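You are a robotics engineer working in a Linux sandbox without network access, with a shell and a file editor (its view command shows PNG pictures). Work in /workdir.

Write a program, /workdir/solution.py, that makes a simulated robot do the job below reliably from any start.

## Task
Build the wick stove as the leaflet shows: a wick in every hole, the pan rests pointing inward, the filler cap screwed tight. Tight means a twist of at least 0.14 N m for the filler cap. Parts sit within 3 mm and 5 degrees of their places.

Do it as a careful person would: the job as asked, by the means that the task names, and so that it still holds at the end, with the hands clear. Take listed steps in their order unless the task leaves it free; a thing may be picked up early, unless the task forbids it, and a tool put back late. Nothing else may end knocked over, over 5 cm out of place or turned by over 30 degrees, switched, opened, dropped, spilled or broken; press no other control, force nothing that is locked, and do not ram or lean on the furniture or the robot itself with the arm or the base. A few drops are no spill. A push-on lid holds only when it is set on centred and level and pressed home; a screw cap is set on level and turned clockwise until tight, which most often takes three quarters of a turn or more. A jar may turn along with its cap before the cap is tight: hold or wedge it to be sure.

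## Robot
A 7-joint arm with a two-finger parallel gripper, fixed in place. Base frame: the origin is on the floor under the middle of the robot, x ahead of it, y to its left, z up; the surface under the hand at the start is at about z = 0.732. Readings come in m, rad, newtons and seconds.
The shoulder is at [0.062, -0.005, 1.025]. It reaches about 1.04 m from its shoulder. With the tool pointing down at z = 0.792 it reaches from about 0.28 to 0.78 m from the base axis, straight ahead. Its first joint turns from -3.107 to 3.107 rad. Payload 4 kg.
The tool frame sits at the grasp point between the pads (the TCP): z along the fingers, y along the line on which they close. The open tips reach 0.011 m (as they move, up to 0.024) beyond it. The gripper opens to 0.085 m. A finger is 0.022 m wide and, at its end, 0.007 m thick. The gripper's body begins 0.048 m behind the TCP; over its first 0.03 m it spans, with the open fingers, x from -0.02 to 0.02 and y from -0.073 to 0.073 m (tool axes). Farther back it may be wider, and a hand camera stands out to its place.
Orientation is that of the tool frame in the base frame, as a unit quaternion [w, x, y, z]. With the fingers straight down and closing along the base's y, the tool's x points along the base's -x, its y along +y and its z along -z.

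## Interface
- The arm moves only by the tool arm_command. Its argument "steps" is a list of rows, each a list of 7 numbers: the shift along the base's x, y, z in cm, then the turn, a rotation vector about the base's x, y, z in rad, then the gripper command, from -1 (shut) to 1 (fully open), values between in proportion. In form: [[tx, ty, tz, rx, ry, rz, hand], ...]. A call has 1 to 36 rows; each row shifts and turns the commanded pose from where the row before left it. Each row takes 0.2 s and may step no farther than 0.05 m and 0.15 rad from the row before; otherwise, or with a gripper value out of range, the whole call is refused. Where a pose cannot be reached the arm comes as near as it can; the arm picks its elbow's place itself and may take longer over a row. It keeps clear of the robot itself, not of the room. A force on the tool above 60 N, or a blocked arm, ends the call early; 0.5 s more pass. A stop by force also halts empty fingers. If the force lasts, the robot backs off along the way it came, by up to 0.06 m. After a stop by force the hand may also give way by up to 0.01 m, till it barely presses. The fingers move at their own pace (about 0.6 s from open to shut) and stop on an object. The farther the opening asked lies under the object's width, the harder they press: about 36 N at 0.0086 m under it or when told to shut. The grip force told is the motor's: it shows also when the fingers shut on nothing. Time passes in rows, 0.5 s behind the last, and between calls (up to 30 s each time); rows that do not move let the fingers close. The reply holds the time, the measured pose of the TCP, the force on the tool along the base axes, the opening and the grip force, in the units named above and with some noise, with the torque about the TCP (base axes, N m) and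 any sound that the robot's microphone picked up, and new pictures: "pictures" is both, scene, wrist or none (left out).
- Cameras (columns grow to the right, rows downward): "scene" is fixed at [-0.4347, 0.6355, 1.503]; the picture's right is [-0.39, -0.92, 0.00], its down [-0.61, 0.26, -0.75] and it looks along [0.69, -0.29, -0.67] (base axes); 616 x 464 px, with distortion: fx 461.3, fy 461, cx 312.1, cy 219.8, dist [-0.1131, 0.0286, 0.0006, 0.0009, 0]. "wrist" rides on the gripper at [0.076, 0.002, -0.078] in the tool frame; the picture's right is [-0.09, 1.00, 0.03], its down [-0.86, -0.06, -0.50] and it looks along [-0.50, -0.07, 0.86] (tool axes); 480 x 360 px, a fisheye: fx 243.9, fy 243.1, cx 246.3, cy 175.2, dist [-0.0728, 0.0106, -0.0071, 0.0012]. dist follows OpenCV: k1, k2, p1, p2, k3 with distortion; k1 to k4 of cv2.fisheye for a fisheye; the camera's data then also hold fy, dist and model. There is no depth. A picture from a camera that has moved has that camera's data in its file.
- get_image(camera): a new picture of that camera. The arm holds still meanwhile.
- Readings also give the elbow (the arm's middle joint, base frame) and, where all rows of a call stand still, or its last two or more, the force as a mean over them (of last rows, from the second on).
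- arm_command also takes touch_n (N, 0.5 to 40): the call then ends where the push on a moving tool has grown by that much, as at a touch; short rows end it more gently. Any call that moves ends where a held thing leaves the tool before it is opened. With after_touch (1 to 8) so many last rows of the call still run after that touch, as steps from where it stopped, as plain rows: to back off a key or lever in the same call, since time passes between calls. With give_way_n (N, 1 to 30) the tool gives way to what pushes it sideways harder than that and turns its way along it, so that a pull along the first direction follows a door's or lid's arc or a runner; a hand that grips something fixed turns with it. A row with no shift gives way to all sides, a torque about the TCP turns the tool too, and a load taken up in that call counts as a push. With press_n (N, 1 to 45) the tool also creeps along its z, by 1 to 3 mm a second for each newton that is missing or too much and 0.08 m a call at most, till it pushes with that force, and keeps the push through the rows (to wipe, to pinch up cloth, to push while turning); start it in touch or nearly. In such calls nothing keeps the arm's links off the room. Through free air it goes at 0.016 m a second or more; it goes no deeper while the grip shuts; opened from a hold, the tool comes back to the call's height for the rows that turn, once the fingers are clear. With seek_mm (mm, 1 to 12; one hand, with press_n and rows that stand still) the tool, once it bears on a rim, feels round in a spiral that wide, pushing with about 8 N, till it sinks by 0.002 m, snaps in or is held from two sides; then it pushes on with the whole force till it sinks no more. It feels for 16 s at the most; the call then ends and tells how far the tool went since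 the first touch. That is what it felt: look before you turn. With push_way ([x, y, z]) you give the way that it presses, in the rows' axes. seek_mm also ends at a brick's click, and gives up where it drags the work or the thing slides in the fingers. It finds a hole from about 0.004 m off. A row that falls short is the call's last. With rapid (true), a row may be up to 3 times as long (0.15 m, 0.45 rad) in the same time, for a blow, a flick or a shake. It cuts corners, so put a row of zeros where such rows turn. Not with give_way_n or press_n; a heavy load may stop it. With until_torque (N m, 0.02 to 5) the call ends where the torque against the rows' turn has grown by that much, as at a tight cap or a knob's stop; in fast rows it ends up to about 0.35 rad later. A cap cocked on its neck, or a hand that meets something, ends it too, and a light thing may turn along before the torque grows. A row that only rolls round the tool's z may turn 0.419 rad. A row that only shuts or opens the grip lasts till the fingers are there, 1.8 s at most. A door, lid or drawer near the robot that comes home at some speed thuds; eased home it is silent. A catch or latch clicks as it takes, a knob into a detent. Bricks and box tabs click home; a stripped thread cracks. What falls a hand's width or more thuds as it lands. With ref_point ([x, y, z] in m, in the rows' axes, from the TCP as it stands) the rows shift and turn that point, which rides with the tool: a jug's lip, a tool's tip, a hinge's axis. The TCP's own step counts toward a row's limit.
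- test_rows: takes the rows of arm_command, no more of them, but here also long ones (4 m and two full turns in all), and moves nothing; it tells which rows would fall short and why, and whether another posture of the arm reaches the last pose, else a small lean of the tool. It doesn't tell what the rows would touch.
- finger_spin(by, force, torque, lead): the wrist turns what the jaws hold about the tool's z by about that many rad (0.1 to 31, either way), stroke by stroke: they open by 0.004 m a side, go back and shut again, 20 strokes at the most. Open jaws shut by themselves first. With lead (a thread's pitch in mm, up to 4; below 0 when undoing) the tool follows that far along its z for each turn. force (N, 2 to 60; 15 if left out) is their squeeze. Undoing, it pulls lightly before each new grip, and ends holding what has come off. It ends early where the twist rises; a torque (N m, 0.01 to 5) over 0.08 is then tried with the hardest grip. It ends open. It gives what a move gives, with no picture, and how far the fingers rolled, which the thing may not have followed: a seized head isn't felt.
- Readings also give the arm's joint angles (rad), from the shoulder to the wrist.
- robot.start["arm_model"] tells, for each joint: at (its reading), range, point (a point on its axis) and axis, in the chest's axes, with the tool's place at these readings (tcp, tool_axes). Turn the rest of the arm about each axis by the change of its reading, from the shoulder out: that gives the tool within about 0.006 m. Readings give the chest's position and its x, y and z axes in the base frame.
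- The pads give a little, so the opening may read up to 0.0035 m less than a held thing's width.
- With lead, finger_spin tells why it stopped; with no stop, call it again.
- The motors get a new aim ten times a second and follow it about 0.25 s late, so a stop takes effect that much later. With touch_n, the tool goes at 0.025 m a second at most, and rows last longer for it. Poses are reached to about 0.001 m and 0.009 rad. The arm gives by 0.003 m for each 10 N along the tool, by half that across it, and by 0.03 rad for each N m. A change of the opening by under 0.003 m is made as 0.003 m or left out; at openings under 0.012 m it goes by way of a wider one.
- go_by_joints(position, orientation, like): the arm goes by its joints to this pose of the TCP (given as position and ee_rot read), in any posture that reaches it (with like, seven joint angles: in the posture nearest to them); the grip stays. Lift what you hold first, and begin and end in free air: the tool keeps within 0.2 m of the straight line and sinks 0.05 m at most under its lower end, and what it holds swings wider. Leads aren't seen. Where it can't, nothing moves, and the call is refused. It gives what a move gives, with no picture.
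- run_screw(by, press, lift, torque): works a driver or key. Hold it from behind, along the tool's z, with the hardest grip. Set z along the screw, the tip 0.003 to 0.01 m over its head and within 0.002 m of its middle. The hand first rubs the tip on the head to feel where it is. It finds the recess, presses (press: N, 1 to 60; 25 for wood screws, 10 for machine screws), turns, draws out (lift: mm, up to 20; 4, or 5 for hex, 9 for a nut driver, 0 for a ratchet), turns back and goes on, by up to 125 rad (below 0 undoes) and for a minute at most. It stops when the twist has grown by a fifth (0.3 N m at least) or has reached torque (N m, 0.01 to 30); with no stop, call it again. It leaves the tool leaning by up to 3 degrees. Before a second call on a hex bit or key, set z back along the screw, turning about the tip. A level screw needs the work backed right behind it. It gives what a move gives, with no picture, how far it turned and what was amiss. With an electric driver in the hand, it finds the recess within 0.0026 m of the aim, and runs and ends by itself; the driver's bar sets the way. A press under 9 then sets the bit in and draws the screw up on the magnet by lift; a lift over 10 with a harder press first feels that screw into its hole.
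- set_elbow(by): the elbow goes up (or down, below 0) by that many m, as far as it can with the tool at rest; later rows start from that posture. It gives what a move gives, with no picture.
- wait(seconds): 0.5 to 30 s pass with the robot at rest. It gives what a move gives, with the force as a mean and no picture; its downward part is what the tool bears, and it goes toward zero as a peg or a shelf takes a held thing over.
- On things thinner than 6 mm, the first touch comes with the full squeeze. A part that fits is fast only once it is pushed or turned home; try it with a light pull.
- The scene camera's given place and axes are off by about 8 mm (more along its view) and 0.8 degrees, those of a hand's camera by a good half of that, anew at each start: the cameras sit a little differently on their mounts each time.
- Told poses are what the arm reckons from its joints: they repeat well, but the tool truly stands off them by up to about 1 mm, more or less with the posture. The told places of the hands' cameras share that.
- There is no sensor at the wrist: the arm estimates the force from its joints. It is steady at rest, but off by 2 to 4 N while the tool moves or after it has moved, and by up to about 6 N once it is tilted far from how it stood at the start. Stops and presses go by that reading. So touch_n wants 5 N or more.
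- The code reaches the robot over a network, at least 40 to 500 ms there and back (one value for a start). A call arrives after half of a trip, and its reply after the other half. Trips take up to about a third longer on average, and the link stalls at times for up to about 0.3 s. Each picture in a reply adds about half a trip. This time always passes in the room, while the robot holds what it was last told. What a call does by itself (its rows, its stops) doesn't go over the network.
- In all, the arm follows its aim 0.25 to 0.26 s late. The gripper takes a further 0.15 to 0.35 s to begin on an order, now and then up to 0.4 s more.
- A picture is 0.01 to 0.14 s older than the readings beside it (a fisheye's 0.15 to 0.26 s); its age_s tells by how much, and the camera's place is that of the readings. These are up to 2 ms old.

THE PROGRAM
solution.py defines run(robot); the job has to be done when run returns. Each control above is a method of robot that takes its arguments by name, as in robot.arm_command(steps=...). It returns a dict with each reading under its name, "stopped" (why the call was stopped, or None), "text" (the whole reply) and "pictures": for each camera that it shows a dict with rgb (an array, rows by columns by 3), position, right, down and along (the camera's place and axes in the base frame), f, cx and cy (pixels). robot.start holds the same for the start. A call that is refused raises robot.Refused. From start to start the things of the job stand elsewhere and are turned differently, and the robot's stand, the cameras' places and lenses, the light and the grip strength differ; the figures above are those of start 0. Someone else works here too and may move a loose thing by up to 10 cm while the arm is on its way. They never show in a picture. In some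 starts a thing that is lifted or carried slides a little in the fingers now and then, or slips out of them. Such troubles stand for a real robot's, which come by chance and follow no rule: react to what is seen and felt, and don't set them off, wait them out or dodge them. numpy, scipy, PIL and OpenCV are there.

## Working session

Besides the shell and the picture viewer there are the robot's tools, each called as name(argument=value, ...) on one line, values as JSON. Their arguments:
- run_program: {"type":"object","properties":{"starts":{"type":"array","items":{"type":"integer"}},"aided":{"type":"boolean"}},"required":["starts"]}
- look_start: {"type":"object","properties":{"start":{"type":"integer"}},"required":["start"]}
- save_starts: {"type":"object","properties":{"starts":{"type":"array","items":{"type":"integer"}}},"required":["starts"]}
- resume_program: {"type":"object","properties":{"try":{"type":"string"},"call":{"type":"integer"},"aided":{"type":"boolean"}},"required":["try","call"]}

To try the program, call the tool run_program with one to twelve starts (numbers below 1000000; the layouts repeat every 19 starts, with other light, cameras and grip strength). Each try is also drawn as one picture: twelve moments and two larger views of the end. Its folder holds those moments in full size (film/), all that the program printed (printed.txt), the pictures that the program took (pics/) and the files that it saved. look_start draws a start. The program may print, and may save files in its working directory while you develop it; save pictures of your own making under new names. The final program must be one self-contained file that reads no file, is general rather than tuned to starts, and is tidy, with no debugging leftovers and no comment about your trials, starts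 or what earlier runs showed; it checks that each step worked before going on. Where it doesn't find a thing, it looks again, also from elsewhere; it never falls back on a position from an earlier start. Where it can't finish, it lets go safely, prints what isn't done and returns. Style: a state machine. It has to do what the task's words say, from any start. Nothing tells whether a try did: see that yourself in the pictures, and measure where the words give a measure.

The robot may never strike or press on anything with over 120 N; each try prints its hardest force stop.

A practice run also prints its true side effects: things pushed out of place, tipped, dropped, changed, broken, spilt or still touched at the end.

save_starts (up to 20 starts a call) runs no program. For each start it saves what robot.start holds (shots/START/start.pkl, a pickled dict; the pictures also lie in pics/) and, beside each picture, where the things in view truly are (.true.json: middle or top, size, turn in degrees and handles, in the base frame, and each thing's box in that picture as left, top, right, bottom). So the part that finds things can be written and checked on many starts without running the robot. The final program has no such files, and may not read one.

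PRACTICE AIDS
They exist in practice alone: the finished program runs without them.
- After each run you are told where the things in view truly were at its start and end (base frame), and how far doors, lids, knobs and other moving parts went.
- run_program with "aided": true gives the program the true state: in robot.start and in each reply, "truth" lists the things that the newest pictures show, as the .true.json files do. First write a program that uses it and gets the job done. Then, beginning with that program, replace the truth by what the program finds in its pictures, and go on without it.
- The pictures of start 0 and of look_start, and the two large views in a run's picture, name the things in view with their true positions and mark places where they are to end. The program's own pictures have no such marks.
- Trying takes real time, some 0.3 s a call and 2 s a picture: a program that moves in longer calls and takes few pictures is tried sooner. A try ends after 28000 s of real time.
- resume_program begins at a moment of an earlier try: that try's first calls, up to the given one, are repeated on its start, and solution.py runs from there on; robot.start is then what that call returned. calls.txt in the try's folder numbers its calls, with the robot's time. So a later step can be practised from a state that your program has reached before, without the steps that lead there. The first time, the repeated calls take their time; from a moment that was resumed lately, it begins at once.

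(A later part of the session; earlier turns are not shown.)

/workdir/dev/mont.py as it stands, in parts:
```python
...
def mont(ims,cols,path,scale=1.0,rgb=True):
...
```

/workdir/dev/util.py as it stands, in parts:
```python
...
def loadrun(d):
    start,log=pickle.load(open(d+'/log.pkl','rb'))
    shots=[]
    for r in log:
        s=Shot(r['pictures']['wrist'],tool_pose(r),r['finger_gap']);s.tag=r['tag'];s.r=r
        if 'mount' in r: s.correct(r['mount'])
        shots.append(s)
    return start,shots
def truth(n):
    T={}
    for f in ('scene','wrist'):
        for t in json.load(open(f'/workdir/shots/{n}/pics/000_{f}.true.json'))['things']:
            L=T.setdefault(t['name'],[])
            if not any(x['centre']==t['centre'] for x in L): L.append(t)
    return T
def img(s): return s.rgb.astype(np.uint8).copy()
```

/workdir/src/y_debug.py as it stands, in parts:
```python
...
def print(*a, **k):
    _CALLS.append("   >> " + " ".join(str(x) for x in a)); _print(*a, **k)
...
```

View /workdir/pics/a.png

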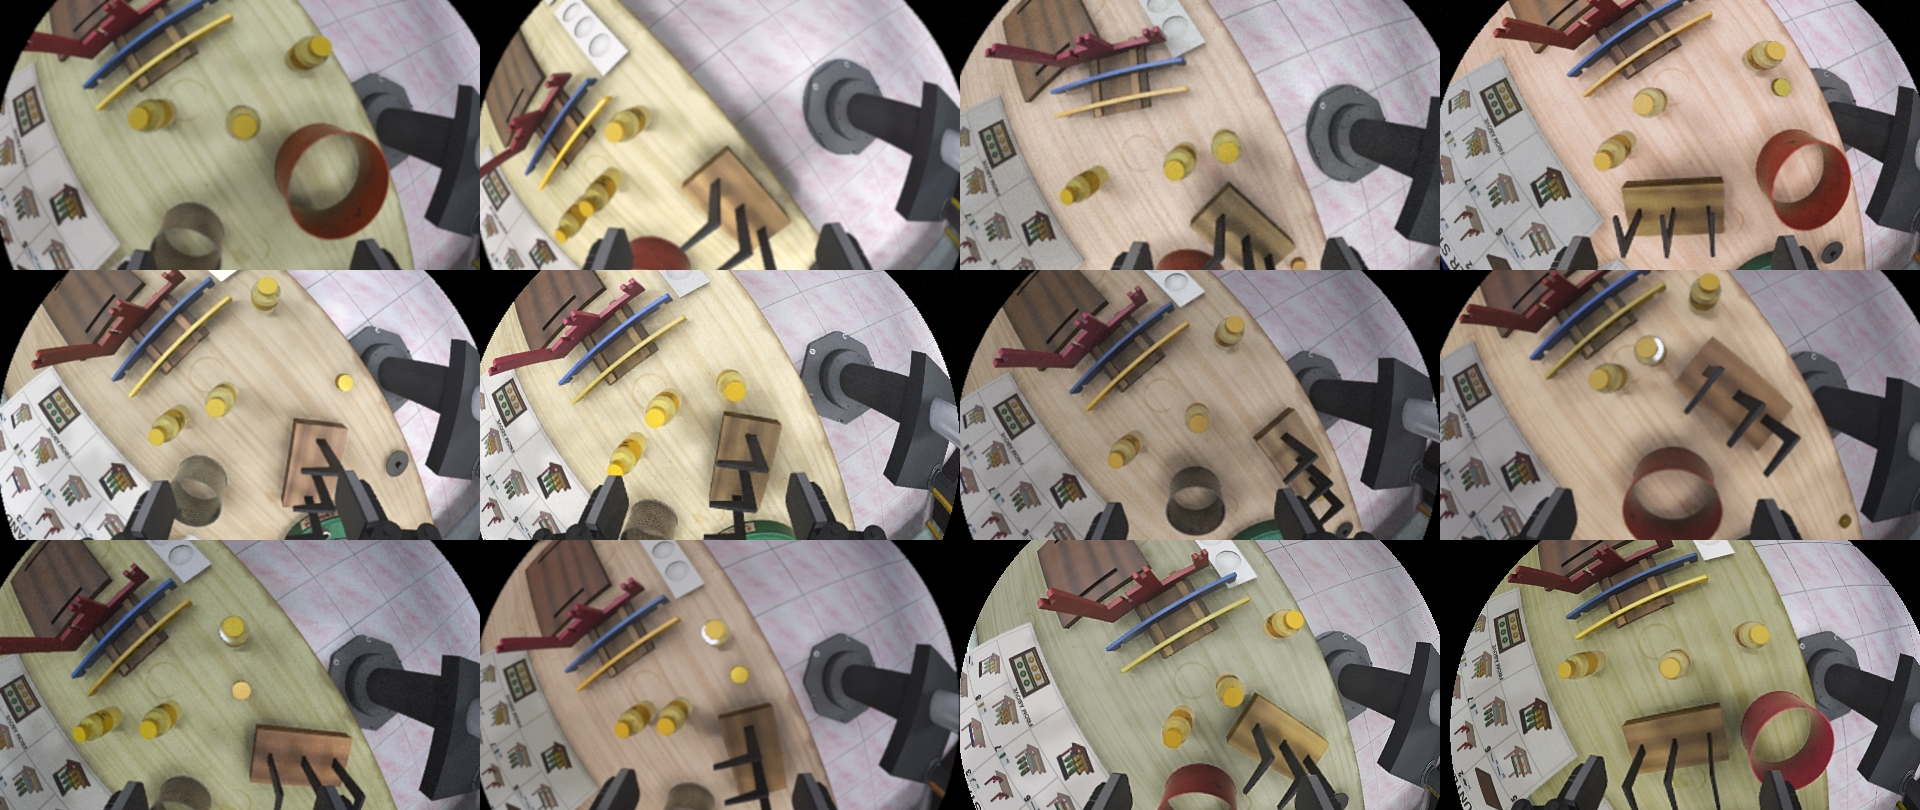

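```bash
cd /workdir; ls; ls src dev runs; cat src/a_head.py src/b_shot.py
```

```text
dev
pics
runs
shots
solution.py
src
start0
dev:
cal0.py
explib.py
geo.py
k0.npy
meas1.py
meas2.py
meas3.py
meas4.py
mont.py
show.py
t1.py
t2.py
util.py

runs:
002_start0
003_start0
004_start0
005_start0
006_start0
007_start0
008_start15
008_start2
008_start4
008_start7
009_start0
009_start1
009_start11
009_start12
009_start16
009_start3
009_start5
009_start9

src:
a_head.py
b_shot.py
e_arm.py
y_debug.py
z_collect.py
"""Builds the wick stove in the leaflet's order.

Filler cap, eight wicks, wide sleeve, narrow sleeve, flame spreader, wind shield, three pan rests.
Lengths are in m and angles in rad. The heights of the parts count from the surface they stand on.
"""
import cv2
import numpy as np
from scipy.optimize import least_squares
from scipy.spatial.transform import Rotation

DEG = np.pi / 180
UP = np.array([0.0, 0.0, 1.0])

# The robot
BENCH_GUESS = 0.731
REACH = 0.712            # farthest wrist from the shoulder that leaves the elbow bent
WRIST = 0.310            # from the wrist back to the TCP
FULL_GAP = 0.085

# The tank: round steps as (radius, top), and its fittings
BODY, SEAT, PLATE, BOSS = (0.114, 0.050), (0.064, 0.062), (0.0455, 0.070), (0.025, 0.080)
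HOLE_RING, HOLE_RADIUS = 0.036, 0.0042
FITTING_RING = 0.0942    # the neck lies on the tank's x axis, the sockets between
NECK_TOP, SOCKET_TOP = 0.066, 0.078
SOCKET_ANGLES = np.array([60, 180, 300]) * DEG


class Trouble(Exception):
    """A step did not work out."""


# ---------------------------------------------------------------- geometry

def wrap(angle):
    return (angle + np.pi) % (2 * np.pi) - np.pi


def heading(angle):
    """Level unit vectors for the given angles."""
    angle = np.asarray(angle, float)
    return np.stack([np.cos(angle), np.sin(angle), np.zeros_like(angle)], -1)


def bearing(vector):
    return np.arctan2(vector[..., 1], vector[..., 0])


def level_distance(a, b):
    return np.linalg.norm((np.asarray(a) - b)[..., :2], axis=-1)


def at_height(point, z):
    return np.array([point[0], point[1], z])


def turn(rotation_vector):
    return Rotation.from_rotvec(rotation_vector).as_matrix()


def turn_vector(matrix):
    return Rotation.from_matrix(matrix).as_rotvec()


def pointing_down(yaw, pitch=0.0, roll=0.0):
    """Tool axes with the camera looking toward yaw; pitch swings the fingertips that way too."""
    return turn(UP * yaw) @ turn([0, -pitch, 0]) @ turn([roll, 0, 0]) @ np.diag([-1.0, 1.0, -1.0])


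def yaw_of(axes):
    """The turn about the vertical that is left when the tool's lean is taken out."""
    q = Rotation.from_matrix(axes @ np.diag([-1.0, 1.0, -1.0])).as_quat()
    return wrap(2 * np.arctan2(q[2], q[3]))


class Pose:
    """A place and three axes (the columns of R)."""

    def __init__(self, p, R=None):
        self.p = np.array(p, float)
        self.R = np.eye(3) if R is None else np.array(R, float)

    def __matmul__(self, other):
        return Pose(self.p + self.R @ other.p, self.R @ other.R)

    def inverse(self):
        return Pose(-self.R.T @ self.p, self.R.T)

    def apply(self, points):
        return np.asarray(points) @ self.R.T + self.p

    def local(self, points):
        return (np.asarray(points) - self.p) @ self.R

    def shifted(self, by):
        return Pose(self.p + by, self.R)

    def raised_to(self, z):
        return Pose(at_height(self.p, z), self.R)

    @property
    def yaw(self):
        return bearing(self.R[:, 0])

    @property
    def tilt(self):
        return np.arccos(np.clip(self.R[2, 2], -1, 1))


def upright(p, yaw=0.0):
    return Pose(p, turn(UP * yaw))


def tool_pose(reply):
    w, x, y, z = reply["ee_rot"]
    return Pose(reply["position"], Rotation.from_quat([x, y, z, w]).as_matrix())


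def tip_reach(gap):
    """How far the fingertips stand beyond the TCP at this opening."""
    return np.interp(gap, [0, 0.022, 0.05, 0.068, 0.085], [0.024, 0.0235, 0.0205, 0.0167, 0.011])


def hand_boxes(gap):
    """The hand as boxes in the tool frame: rows of (x0, x1, y0, y1, z0, z1)."""
    tip, half = tip_reach(gap), gap / 2
    flare = min(half + 0.034, 0.075)
    finger = [(-0.011, 0.011, half, half + 0.007, tip - 0.038, tip),
              (-0.008, 0.008, half, half + 0.012, tip - 0.038, tip - 0.008),
              (-0.018, 0.018, half * 0.8, half + 0.015, tip - 0.05, tip - 0.035),
              (-0.015, 0.015, half * 0.6, flare, tip - 0.06, tip - 0.04),
              (-0.018, 0.018, half * 0.3, (flare + 0.075) / 2, -0.06, tip - 0.055)]
    other = [(x0, x1, -y1, -y0, z0, z1) for x0, x1, y0, y1, z0, z1 in finger]
    body = [(-0.02, 0.02, -0.075, 0.075, -0.10, -0.048), (-0.045, 0.045, -0.045, 0.045, -0.20, -0.078)]
    camera = [(0.045, 0.108, -0.028, 0.028, -0.14, -0.062)]
    return np.array(finger + other + body + camera)


# ---------------------------------------------------------------- pictures

def sample(image, uv):
    """The image's values at the pixels uv, of any shape; zero outside."""
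    flat = np.asarray(uv, np.float32).reshape(-1, 2)
    padded = np.zeros((-(-len(flat) // 1024) * 1024, 2), np.float32)
    padded[:len(flat)] = flat
    values = cv2.remap(image, padded.reshape(-1, 1024, 2), None, cv2.INTER_LINEAR)
    return values.reshape((len(padded),) + image.shape[2:])[:len(flat)].reshape(uv.shape[:-1] + image.shape[2:])


def blur(image, sigma):
    return cv2.GaussianBlur(image, (0, 0), sigma)


class Shot:
    """A picture with its camera, and the pose of the hand that carried the camera."""

    def __init__(self, picture, tool=None, gap=None):
        self.rgb = picture["rgb"].astype(np.float32)
        self.grey = self.rgb.mean(2)
        u, _, vt = np.linalg.svd(np.array([picture["right"], picture["down"], picture["along"]]).T)
        self.told = self.camera = Pose(picture["position"], u @ vt)
        self.focal = np.array([picture["f"], picture.get("fy", picture["f"])])
        self.centre = np.array([picture["cx"], picture["cy"]])
        self.dist = np.array(picture.get("dist", np.zeros(5)), float)
        self.fisheye = picture.get("model") == "fisheye"
        self.tool, self.gap = tool, gap
        self._edges = self._clear = None

    def correct(self, mount):
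        """Moves the camera from its told place by the measured error of its mount."""
        self.camera = self.told @ Pose(mount[:3], turn(mount[3:]))
        return self

    def project(self, points):
        q = self.camera.local(points)
        r = np.hypot(q[..., 0], q[..., 1]) + 1e-9
        if self.fisheye:
            angle = np.minimum(np.arctan2(r, q[..., 2]), 1.5)
            bent = angle * np.polyval(np.r_[self.dist[3::-1], 1], angle * angle)
            return q[..., :2] * (bent / r)[..., None] * self.focal + self.centre
        depth = np.maximum(q[..., 2], r / 1.2)
        x, y = q[..., 0] / depth, q[..., 1] / depth
        k1, k2, p1, p2, k3 = self.dist
        r2 = x * x + y * y
        gain = 1 + r2 * (k1 + r2 * (k2 + r2 * k3))
        xy = np.stack([x * gain + 2 * p1 * x * y + p2 * (r2 + 2 * x * x),
                       y * gain + p1 * (r2 + 2 * y * y) + 2 * p2 * x * y], -1)
        return xy * self.focal + self.centre

    @property
    def clear(self):
        """1 where the picture shows the room, 0 on the hand and outside the lens."""
        if self._clear is None:
            mask = np.ones(self.grey.shape, np.uint8)
            if self.fisheye:
                lit = cv2.convexHull(np.argwhere(blur(self.grey, 1.5) > 35)[:, ::-1].astype(np.int32))
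                mask = cv2.fillConvexPoly(mask * 0, lit, 1)
                mask = cv2.erode(mask, np.ones((7, 7), np.uint8))
            mask[:2] = mask[-2:] = mask[:, :2] = mask[:, -2:] = 0
            if self.tool is not None:
                for x0, x1, y0, y1, z0, z1 in hand_boxes(self.gap)[:-2]:
                    corners = np.stack(np.meshgrid([x0, x1], np.linspace(y0, y1, 4), [z0, z1]), -1).reshape(-1, 3)
                    outline = cv2.convexHull(self.project(self.tool.apply(corners)).round().astype(np.int32))
                    cv2.fillConvexPoly(mask, outline, 0)
            self._clear = cv2.erode(mask, np.ones((3, 3), np.uint8)).astype(np.float32)
        return self._clear

    @property
    def edges(self):
        """Per pixel: the colour gradient's tensor (xx, xy, yy), scaled by the strongest edge nearby, and clear."""
        if self._edges is None:
            smooth = np.sqrt(blur(self.rgb, 0.7) + 8)
            gx, gy = cv2.Sobel(smooth, -1, 1, 0) / 8, cv2.Sobel(smooth, -1, 0, 1) / 8
            tensor = np.dstack([(gx * gx).sum(2), (gx * gy).sum(2), (gy * gy).sum(2)])
            strongest = blur(cv2.dilate(np.sqrt(tensor[..., 0] + tensor[..., 2]), np.ones((5, 5), np.uint8)), 1.5)
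            self._edges = np.dstack([tensor * (self.clear / (strongest + 0.3) ** 2)[..., None], self.clear])
        return self._edges

    def colours(self, points):
        """The colours at these places, and whether they are in view."""
        uv = self.project(points)
        return sample(self.rgb, uv), sample(self.clear, uv) > 0.99


def level_grid(centre, half, step):
    """A square of points on the level through centre; columns run along x, rows along y."""
    line = np.arange(-round(half / step), round(half / step) + 1) * step
    x, y = np.meshgrid(line, line)
    return np.stack([x, y, np.zeros_like(x)], -1) + centre


def disc_kernel(inner, outer, step):
    """A filter that takes the mean over a ring."""
    r = np.linalg.norm(level_grid(np.zeros(3), outer + step, step), axis=-1)
    weight = np.clip((outer - r) / step + 0.5, 0, 1) * (np.clip((r - inner) / step + 0.5, 0, 1) if inner else 1)
    return (weight / weight.sum()).astype(np.float32)


def ring_mean(image, inner, outer, step):
    return cv2.filter2D(image.astype(np.float32), -1, disc_kernel(inner, outer, step), borderType=cv2.BORDER_CONSTANT)


def greenness(rgb):
    red, green, blue = np.moveaxis(rgb, -1, 0)
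    return np.clip((green - np.maximum(red, 0.9 * blue)) / (green + 10) * 8 - 0.4, 0, 1)


# ---------------------------------------------------------------- the tank

def spot_tank(shot, centre, half):
    """Finds the green ring around the burner near centre, which lies on the tank's top."""
    step = 0.003
    grid = level_grid(centre, half + BODY[0], step)
    rgb, seen = shot.colours(grid)
    green = greenness(rgb) * seen
    score = ring_mean(green, SEAT[0] + 0.004, BODY[0] - 0.003, step) - ring_mean(green, 0, SEAT[0] - 0.008, step)
    score -= 0.5 * ring_mean(green, BODY[0] + 0.005, BODY[0] + 0.03, step)
    best = np.unravel_index(score.argmax(), score.shape)
    return grid[best] if score[best] > 0.25 else None


def hole_places(tank):
    return tank.apply(HOLE_RING * heading(np.arange(8) * 45 * DEG) + UP * PLATE[1])


def hole_centre(shot, guess):
    """The middle of the dark round hole near guess, on guess's level; None if there is no whole one."""
    step = 0.0003
    for _ in range(3):
        grid = level_grid(guess, 0.008, step)
        rgb, seen = shot.colours(grid)
        grey, r = rgb.mean(-1), level_distance(grid, guess)
        dark, light = np.percentile(grey[r < 0.004], 20), np.median(grey[(r > 0.0055) & (r < 0.007)])
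        if not seen[r < 0.007].all() or dark > 0.6 * light:
            return None
        weight = np.clip((0.65 - (grey - dark) / (light - dark)) / 0.4, 0, 1) * (r < 0.0062)
        guess = (grid * weight[..., None]).sum((0, 1)) / weight.sum()
    spread = np.cov((grid - guess)[..., :2].reshape(-1, 2).T, aweights=weight.ravel())
    small, large = 2 * np.sqrt(np.linalg.eigvalsh(spread))
    return guess if 0.0033 < small and large < 0.005 and large < 1.13 * small else None


def hole_sightings(shot, tank):
    """Pairs of hole number and pixel for the open holes that the picture shows."""
    centres = [hole_centre(shot, place) for place in hole_places(tank)]
    return [(i, shot.project(c)) for i, c in enumerate(centres) if c is not None]


def match_holes(shot, tank, half):
    """Shifts and turns tank, by less than half the holes' spacing, until its holes lie on those in the picture."""
    step = 0.0007
    grid = level_grid(tank.p + UP * PLATE[1], half + HOLE_RING + 0.012, step)
    rgb, seen = shot.colours(grid)
    light = np.log(rgb.mean(-1) + 10)
    dark = (ring_mean(light, 0.0055, 0.008, step) - ring_mean(light, 0, 0.003, step)) * seen
    dark = blur(np.clip(dark, 0, 1).astype(np.float32), 0.0008 / step)
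    shifts = level_grid(np.zeros(3), half, step).reshape(-1, 1, 1, 3)
    turns = np.arange(-22, 23, 1.0) * DEG
    spots = shifts + HOLE_RING * heading(tank.yaw + turns[:, None] + np.arange(8) * 45 * DEG)
    score = sample(dark, spots[..., :2] / step + len(grid) // 2).mean(-1)
    i, j = np.unravel_index(score.argmax(), score.shape)
    return upright(tank.p + shifts[i, 0, 0], tank.yaw + turns[j]) if score[i, j] > 0.2 else None


def fit_mount(sightings, tank, mount):
    """Fits the error of the camera's mount and the tank's pose to holes seen from several sides."""
    def misses(x):
        holes = hole_places(upright(x[6:9], x[9]))
        rows = [shot.correct(x[:6]).project(holes[[i for i, _ in seen]]) - [uv for _, uv in seen]
                for shot, seen in sightings]
        return np.r_[np.concatenate(rows).ravel(), x[:3] / 0.01, x[3:6] / 0.02]
    fit = least_squares(misses, np.r_[mount, tank.p, tank.yaw], x_scale=0.01, loss="soft_l1", f_scale=0.5)
    return fit.x[:6], upright(fit.x[6:9], fit.x[9]), np.abs(misses(fit.x)).mean()


def face_neck(shots, tank):
    """Turns tank by whole hole spacings until its sockets and its neck lie where the pictures show them."""
    def score(pose):
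        neck = pose.apply(FITTING_RING * heading(0.0) + UP * NECK_TOP + level_grid(np.zeros(3), 0.006, 0.003))
        along = FITTING_RING + np.linspace(-0.008, 0.008, 7)[:, None, None]
        sockets = pose.apply(along * heading(SOCKET_ANGLES) + UP * SOCKET_TOP)
        votes = []
        for shot in shots:
            rgb, seen = shot.colours(sockets)
            votes += list((1 - greenness(rgb))[seen] * (rgb.mean(-1)[seen] < 80))
            rgb, seen = shot.colours(neck)
            votes += list(1 - greenness(rgb)[seen][::3])
        return np.mean(votes)
    return max((upright(tank.p, tank.yaw + i * 45 * DEG) for i in range(8)), key=score)
```

```bash
cd /workdir; cat src/e_arm.py src/z_collect.py src/y_debug.py; cat dev/util.py dev/t2.py; nproc; free -g
```

```text
# ---------------------------------------------------------------- the arm

class Arm:
    """Moves the tool between poses and keeps the newest readings."""

    def __init__(self, robot):
        self.robot = robot
        self.shoulder = np.array(robot.start["chest position"]) + robot.start["arm_model"]["point"][1]
        self.mount = np.zeros(6)
        self.opening = FULL_GAP
        self.take(robot.start)

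    def take(self, reply):
        self.reply, self.pose, self.gap = reply, tool_pose(reply), reply["finger_gap"]
        return reply

    def azimuth(self, point):
        return bearing(np.asarray(point) - self.shoulder)

    def stretch(self, pose):
        return np.linalg.norm(pose.p - WRIST * pose.R[:, 2] - self.shoulder)

    def twist(self, pose):
        """The last joint's angle, near enough: 0 with the camera on the far side, +-pi at its ends."""
        return wrap(yaw_of(pose.R) - self.azimuth(pose.p - WRIST * pose.R[:, 2]) - np.pi)

    def within_reach(self, pose, pivot=None):
        """The pose, leaned outward about pivot (or the TCP) as far as it takes to reach it."""
        pivot = pose.p if pivot is None else pivot
        axis = heading(self.azimuth(pivot) - np.pi / 2)
        for lean in np.arange(0, 60, 0.5) * DEG:
            R = turn(axis * lean)
            leaned = Pose(pivot + R @ (pose.p - pivot), R @ pose.R)
            if self.stretch(leaned) <= REACH:
                return leaned
        raise Trouble("a pose is out of reach")

    def send(self, rows, **options):
        hand = float(np.clip(2 * self.opening / FULL_GAP - 1, -1, 1))
        steps = [[float(v) for v in row] + [hand] for row in rows]
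        options.setdefault("pictures", "none")
        return self.take(self.robot.arm_command(steps=steps, **options))

    def rest(self, rows, **options):
        return self.send(np.zeros((rows, 6)), **options)

    def grip(self, opening):
        self.opening = opening
        return self.rest(4)

    def rows_through(self, poses):
        chain = [self.pose] + poses
        return [np.r_[(b.p - a.p) * 100, turn_vector(b.R @ a.R.T)] for a, b in zip(chain, chain[1:])]

    def line(self, goal, step=0.02, **options):
        """One call along the straight line to goal. Tells why it stopped early, if it did."""
        shift, spin = goal.p - self.pose.p, turn_vector(goal.R @ self.pose.R.T)
        count = int(np.clip(np.ceil(max(np.linalg.norm(shift) / step, np.linalg.norm(spin) / 0.1)), 1, 36))
        return self.send([np.r_[shift * 100, spin] / count] * count, **options)["stopped"]

    def settle(self, goal, within=0.0004):
        """Small moves until the tool stands at goal."""
        for _ in range(4):
            if (np.linalg.norm(goal.p - self.pose.p) < within
                    and np.linalg.norm(turn_vector(goal.R @ self.pose.R.T)) < 0.006):
                break
            if self.line(goal):
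                raise Trouble("the arm was stopped: " + self.reply["stopped"])

    def sweep(self, start, goal):
        """Poses on the way round the shoulder, with the wrist turning the way that its range allows."""
        def describe(pose, twist):
            azimuth, yaw = self.azimuth(pose.p), yaw_of(pose.R)
            relative = twist + wrap(yaw - azimuth - np.pi - twist)
            lean = turn_vector(turn(-UP * azimuth) @ pose.R @ pointing_down(yaw).T @ turn(UP * azimuth))
            return np.r_[azimuth, level_distance(pose.p, self.shoulder), pose.p[2], relative, lean]
        a, b = describe(start[0], start[1]), describe(goal, self.twist(goal))
        span = max(np.linalg.norm((b - a)[:3] * [max(a[1], b[1]), 1, 1]) / 0.01,
                   (abs((b - a)[0] + (b - a)[3]) + np.linalg.norm((b - a)[4:])) / 0.03)
        poses = []
        for t in np.linspace(0, 1, int(span) + 2)[1:]:
            azimuth, radius, z, relative, *lean = a + (b - a) * t
            R = turn(UP * azimuth) @ turn(lean) @ pointing_down(relative + np.pi)
            poses.append(self.within_reach(Pose(at_height(self.shoulder + radius * heading(azimuth), z), R)))
        return poses

    def travel(self, goal, height=0.0, pace=1.0):
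        """Up to height, round to above goal and down to it."""
        top = max(height, min(self.pose.p[2], goal.p[2]))
        corners = [self.pose.raised_to(max(top, self.pose.p[2])), goal.raised_to(max(top, goal.p[2])), goal]
        twist = self.twist(self.pose)
        twist += 2 * np.pi * round((self.reply["joint angles"][6] - twist) / (2 * np.pi))
        start, fine = (self.pose, twist), []
        for i, corner in enumerate(corners):
            if i == 0:
                rise = np.arange(self.pose.p[2], corner.p[2], 0.01)[1:]
                fine += [self.within_reach(self.pose.raised_to(z)) for z in rise]
                start = (corner, twist)
            else:
                fine += self.sweep(start, corner)
                start = (corner, self.twist(corner))
        poses, last = [], self.pose
        for pose, following in zip(fine, fine[1:] + [None]):
            if (following is None or np.linalg.norm(following.p - last.p) > 0.042 * pace
                    or np.linalg.norm(turn_vector(following.R @ last.R.T)) > 0.135):
                poses.append(pose)
                last = pose
        while poses:
            stopped = self.send(self.rows_through(poses[:36]))["stopped"]
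            if stopped:
                raise Trouble("the arm was stopped: " + stopped)
            poses = poses[36:]
            if poses and not self.near(poses[0]):
                self.line(poses[0])
        if not self.near(last, 0.006, 0.04):
            self.line(last)
            if not self.near(last, 0.01, 0.06):
                raise Trouble("the arm fell short")

    def near(self, pose, distance=0.049, angle=0.147):
        return (np.linalg.norm(pose.p - self.pose.p) < distance
                and np.linalg.norm(turn_vector(pose.R @ self.pose.R.T)) < angle)

    def view(self, target, aim, yaw, pitch=0.0, roll=0.0):
        """The tool's pose that has target at aim, a point in the tool frame."""
        R = pointing_down(yaw, pitch, roll)
        return self.within_reach(Pose(target - R @ aim, R), target)

    def shoot(self):
        """A picture by the hand's camera, once the hand is at rest."""
        reply = self.rest(1, pictures="wrist")
        return Shot(reply["pictures"]["wrist"], self.pose, self.gap).correct(self.mount)


def run(robot):
    arm = Arm(robot)
    spot = spot_tank(Shot(robot.start["pictures"]["scene"]), np.array([0.35, 0.35, BENCH_GUESS + 0.05]), 0.5)
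    az = arm.azimuth(spot)
    for rel, aim, pitch, roll in [(-30, (0.03, 0, 0.22), 0, 0), (-60, (0.01, 0, 0.13), 0, 0), (-110, (0.04, 0.0, 0.14), -25, 0),
                                  (-150, (0.03, 0.06, 0.13), 0, 0), (-195, (0.03, 0, 0.15), 20, 0), (-240, (0.03, -0.06, 0.13), 0, 0),
                                  (-280, (0.03, 0, 0.15), 0, -22), (-320, (0.06, 0, 0.13), 0, 0)]:
        TAG[0] = "cal"
        arm.travel(arm.view(spot + UP * 0.02, np.array(aim), az + rel * DEG, pitch * DEG, roll * DEG))
        arm.shoot()
    for a in np.arange(-52.5, 53, 15):
        TAG[0] = "survey"
        p = at_height(arm.shoulder + 0.58 * heading(az + a * DEG), BENCH_GUESS + 0.30)
        arm.travel(arm.within_reach(Pose(p, pointing_down(az + (a + 90) * DEG, -8 * DEG))))
        arm.shoot()


# ---- development hooks
import pickle as _pk, sys as _sys
TAG = [""]
_LOG = []
_shoot, _run, _take = Arm.shoot, run, Arm.take
def _shoot2(self):
    s = _shoot(self)
    f = _sys._getframe(1); names = []
    while f and len(names) < 3:
        names.append(f.f_code.co_name); f = f.f_back
    r = dict(self.reply); r["tag"] = TAG[0] or "/".join(names); r["mount"] = self.mount.copy()
    r["ctx"] = globals().get("_ctx", lambda: None)()
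    _LOG.append(r)
    _CALLS.append(f"   shot {len(_LOG)-1} {r['tag']}")
    return s
_CALLS = []
def _take2(self, r):
    extra = [l for l in r['text'].split('\n') if l.split(':')[0] not in ('time_s','position','ee_rot','ft_force','mean force','torque','finger_gap','grip_force','joint angles','elbow','chest position','chest axes',"joints allow a turn about the tool's z of")]
    f = _sys._getframe(1); names = []
    while f and len(names) < 5:
        names.append(f.f_code.co_name); f = f.f_back
    _CALLS.append(f"{sum(not c.startswith(' ') for c in _CALLS)} t{r['time_s']} {'/'.join(names[1:])} {r['position']} F{r.get('mean force', r['ft_force'])} T{r['torque']} gap {r['finger_gap']} {r['grip_force']} j7 {r['joint angles'][6]} {' '.join(extra)[:260]}")
    return _take(self, r)
Arm.shoot, Arm.take = _shoot2, _take2
_print = print
def print(*a, **k):
    _CALLS.append("   >> " + " ".join(str(x) for x in a)); _print(*a, **k)
def run(robot):
    try:
        _run(robot)
    finally:
        _pk.dump((robot.start, _LOG), open("log.pkl", "wb"))
        open("trace.txt", "w").write("\n".join(_CALLS) + "\n")
import sys,pickle,json,glob,time
sys.path.insert(0,'/workdir');sys.path.insert(0,'/workdir/dev')
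import numpy as np, cv2
np.set_printoptions(precision=4,suppress=True,linewidth=160,legacy='1.25')
from mont import mont
import importlib.util
def lib(parts):
    src=''.join(open(f).read() for p in parts for f in sorted(glob.glob(f'/workdir/src/{p}_*.py')))
    open('/tmp/lib_dev.py','w').write(src)
    g={'__name__':'lib'};exec(compile(src,'/tmp/lib_dev.py','exec'),g);return g
globals().update({k:v for k,v in lib('abcdef').items() if not k.startswith('__')})
def loadrun(d):
    start,log=pickle.load(open(d+'/log.pkl','rb'))
    shots=[]
    for r in log:
        s=Shot(r['pictures']['wrist'],tool_pose(r),r['finger_gap']);s.tag=r['tag'];s.r=r
        if 'mount' in r: s.correct(r['mount'])
        shots.append(s)
    return start,shots
def truth(n):
    T={}
    for f in ('scene','wrist'):
        for t in json.load(open(f'/workdir/shots/{n}/pics/000_{f}.true.json'))['things']:
            L=T.setdefault(t['name'],[])
            if not any(x['centre']==t['centre'] for x in L): L.append(t)
    return T
def img(s): return s.rgb.astype(np.uint8).copy()
from util import *
ims=[]
for d in sorted(glob.glob('runs/00[89]*')):
    start,shots=loadrun(d);n=int(d.split('start')[1]);TT=truth(n);T=TT['stove tank'][0]
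    cal=[s for s in shots if s.tag=='cal']
    p=spot_tank(cal[0],np.array(T['centre'])*[1,1,0]+[0.02,0.01,0.781],0.1)
    tank=match_holes(cal[0],upright(p-UP*0.05),0.02)
    sight=[];mount=np.zeros(6)
    for s in cal:
        t=match_holes(s.correct(mount),tank,0.015)
        seen=hole_sightings(s,t)
        if seen: sight.append((s,seen))
        if len(sight)>1: mount,tank,err=fit_mount(sight,tank,mount)
    tank=face_neck(cal,tank)
    pickle.dump((mount,tank.p,tank.yaw),open(d+'/cal.pkl','wb'))
    for s in shots: s.correct(mount)
    white=np.median(np.concatenate([s.colours(tank.apply(0.055*heading(np.arange(36)*10*DEG)+UP*0.062))[0] for s in cal]),0)
    white/=white.mean()
    def col(P):
        c=[];
        for s in shots[8:]:
            rgb,seen=s.colours(np.atleast_2d(P))
            if seen.all() and level_distance(s.camera.p,np.atleast_2d(P)[0])<0.25: c.append(rgb.mean(0)/white)
        return np.median(c,0).round().astype(int)
    z=tank.p[2]
    w=np.array(TT['stove wick'][0]['centre']);wm=np.mean([x['centre'] for x in TT['stove wick']],0)
    print(n,(tank.p-[*T['centre'][:2],T['foot_top_z'][0]])*1000//0.1/10,round(wrap(tank.yaw-(T['yaw']-90)*DEG)/DEG,1),round(err,2),white.round(2),'lvl',int(np.median(shots[11].grey[shots[11].clear>0])),'spr',col(at_height(TT['flame spreader'][0]['centre'],z+0.011)+[0.02,0,0]),'tip',col(at_height(w,z+0.064)),'collar',col(at_height(w,z+0.04)),'rack',col(at_height(wm,z+0.034)),'shield',col(at_height(TT['wind shield'][0]['centre'],z+0.05)+[0.066,0,0]),'wide',col(at_height(TT['wide flame sleeve'][0]['centre'],z+0.05)+[0.047,0,0]),'tab',col(tank.p+[-0.1,0.1,0]))
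    ims.append(np.clip(shots[9].rgb/white,0,255).astype(np.uint8)[:270]);
mont(ims,4,'pics/a.png')
2
               total        used        free      shared  buff/cache   available
Mem:               3           0           3           0           0           3
Swap:              0           0           0
```

View /workdir/start0/pics/000_scene.png

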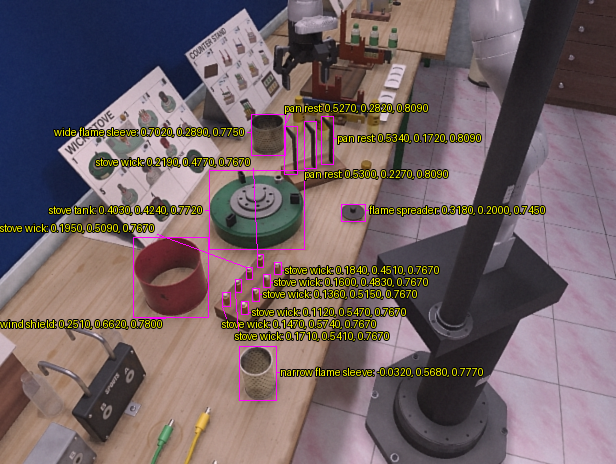

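```bash
cd /workdir; cat dev/mont.py; python3 - <<'E'
import sys; sys.path.insert(0,'dev')
from util import *
start,shots=loadrun('runs/009_start0')
mont([img(s) for s in shots[8:16]],4,'pics/a.png')
T=truth(0)
for k,v in T.items():
    for t in v: print(k,{a:b for a,b in t.items() if a not in('name','box')})
E
```

```text
import cv2,numpy as np
def mont(ims,cols,path,scale=1.0,rgb=True):
    ims=[cv2.resize(i,None,fx=scale,fy=scale,interpolation=cv2.INTER_CUBIC if scale>1 else cv2.INTER_AREA) if scale!=1 else i for i in ims]
    h=max(i.shape[0] for i in ims);w=max(i.shape[1] for i in ims)
    out=np.zeros((h*((len(ims)+cols-1)//cols),w*cols,3),np.uint8)
    for k,i in enumerate(ims):
        if i.ndim==2: i=np.dstack([i]*3)
        out[k//cols*h:k//cols*h+i.shape[0],k%cols*w:k%cols*w+i.shape[1]]=i
    cv2.imwrite(path,out[...,::-1] if rgb else out)
stove tank {'centre': [0.403, 0.424, 0.772], 'size': [0.228, 0.228, 0.08], 'yaw': 34.0, 'tilt': 0, 'foot_top_z': [0.732, 0.812]}
stove wick {'centre': [0.112, 0.547, 0.767], 'size': [0.012, 0.012, 0.058], 'yaw': 123.0, 'tilt': 0, 'foot_top_z': [0.738, 0.796]}
stove wick {'centre': [0.136, 0.515, 0.767], 'size': [0.012, 0.012, 0.058], 'yaw': -160.0, 'tilt': 0, 'foot_top_z': [0.738, 0.796]}
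stove wick {'centre': [0.16, 0.483, 0.767], 'size': [0.012, 0.012, 0.058], 'yaw': -74.0, 'tilt': 0, 'foot_top_z': [0.738, 0.796]}
stove wick {'centre': [0.184, 0.451, 0.767], 'size': [0.012, 0.012, 0.058], 'yaw': 55.0, 'tilt': 0, 'foot_top_z': [0.738, 0.796]}
stove wick {'centre': [0.147, 0.574, 0.767], 'size': [0.012, 0.012, 0.058], 'yaw': 4.0, 'tilt': 0, 'foot_top_z': [0.738, 0.796]}
stove wick {'centre': [0.171, 0.541, 0.767], 'size': [0.012, 0.012, 0.058], 'yaw': 49.0, 'tilt': 0, 'foot_top_z': [0.738, 0.796]}
stove wick {'centre': [0.195, 0.509, 0.767], 'size': [0.012, 0.012, 0.058], 'yaw': 85.0, 'tilt': 0, 'foot_top_z': [0.738, 0.796]}
stove wick {'centre': [0.219, 0.477, 0.767], 'size': [0.012, 0.012, 0.058], 'yaw': -166.0, 'tilt': 0, 'foot_top_z': [0.738, 0.796]}
wide flame sleeve {'centre': [0.702, 0.289, 0.775], 'size': [0.097, 0.097, 0.085], 'yaw': -83.0, 'tilt': 0, 'foot_top_z': [0.732, 0.817]}
narrow flame sleeve {'centre': [-0.032, 0.568, 0.777], 'size': [0.056, 0.056, 0.09], 'yaw': 83.0, 'tilt': 0, 'foot_top_z': [0.732, 0.822]}
wind shield {'centre': [0.251, 0.662, 0.78], 'size': [0.135, 0.135, 0.095], 'yaw': 131.0, 'tilt': 0, 'foot_top_z': [0.732, 0.827]}
flame spreader {'centre': [0.318, 0.2, 0.745], 'size': [0.06, 0.06, 0.025], 'yaw': -34.0, 'tilt': 0, 'foot_top_z': [0.732, 0.757]}
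pan rest {'centre': [0.527, 0.282, 0.809], 'size': [0.058, 0.005, 0.143], 'yaw': -176.0, 'tilt': 2, 'foot_top_z': [0.737, 0.882]}
pan rest {'centre': [0.53, 0.227, 0.809], 'size': [0.058, 0.005, 0.143], 'yaw': -176.0, 'tilt': 2, 'foot_top_z': [0.737, 0.882]}
pan rest {'centre': [0.534, 0.172, 0.809], 'size': [0.058, 0.005, 0.143], 'yaw': -176.0, 'tilt': 2, 'foot_top_z': [0.737, 0.882]}
```

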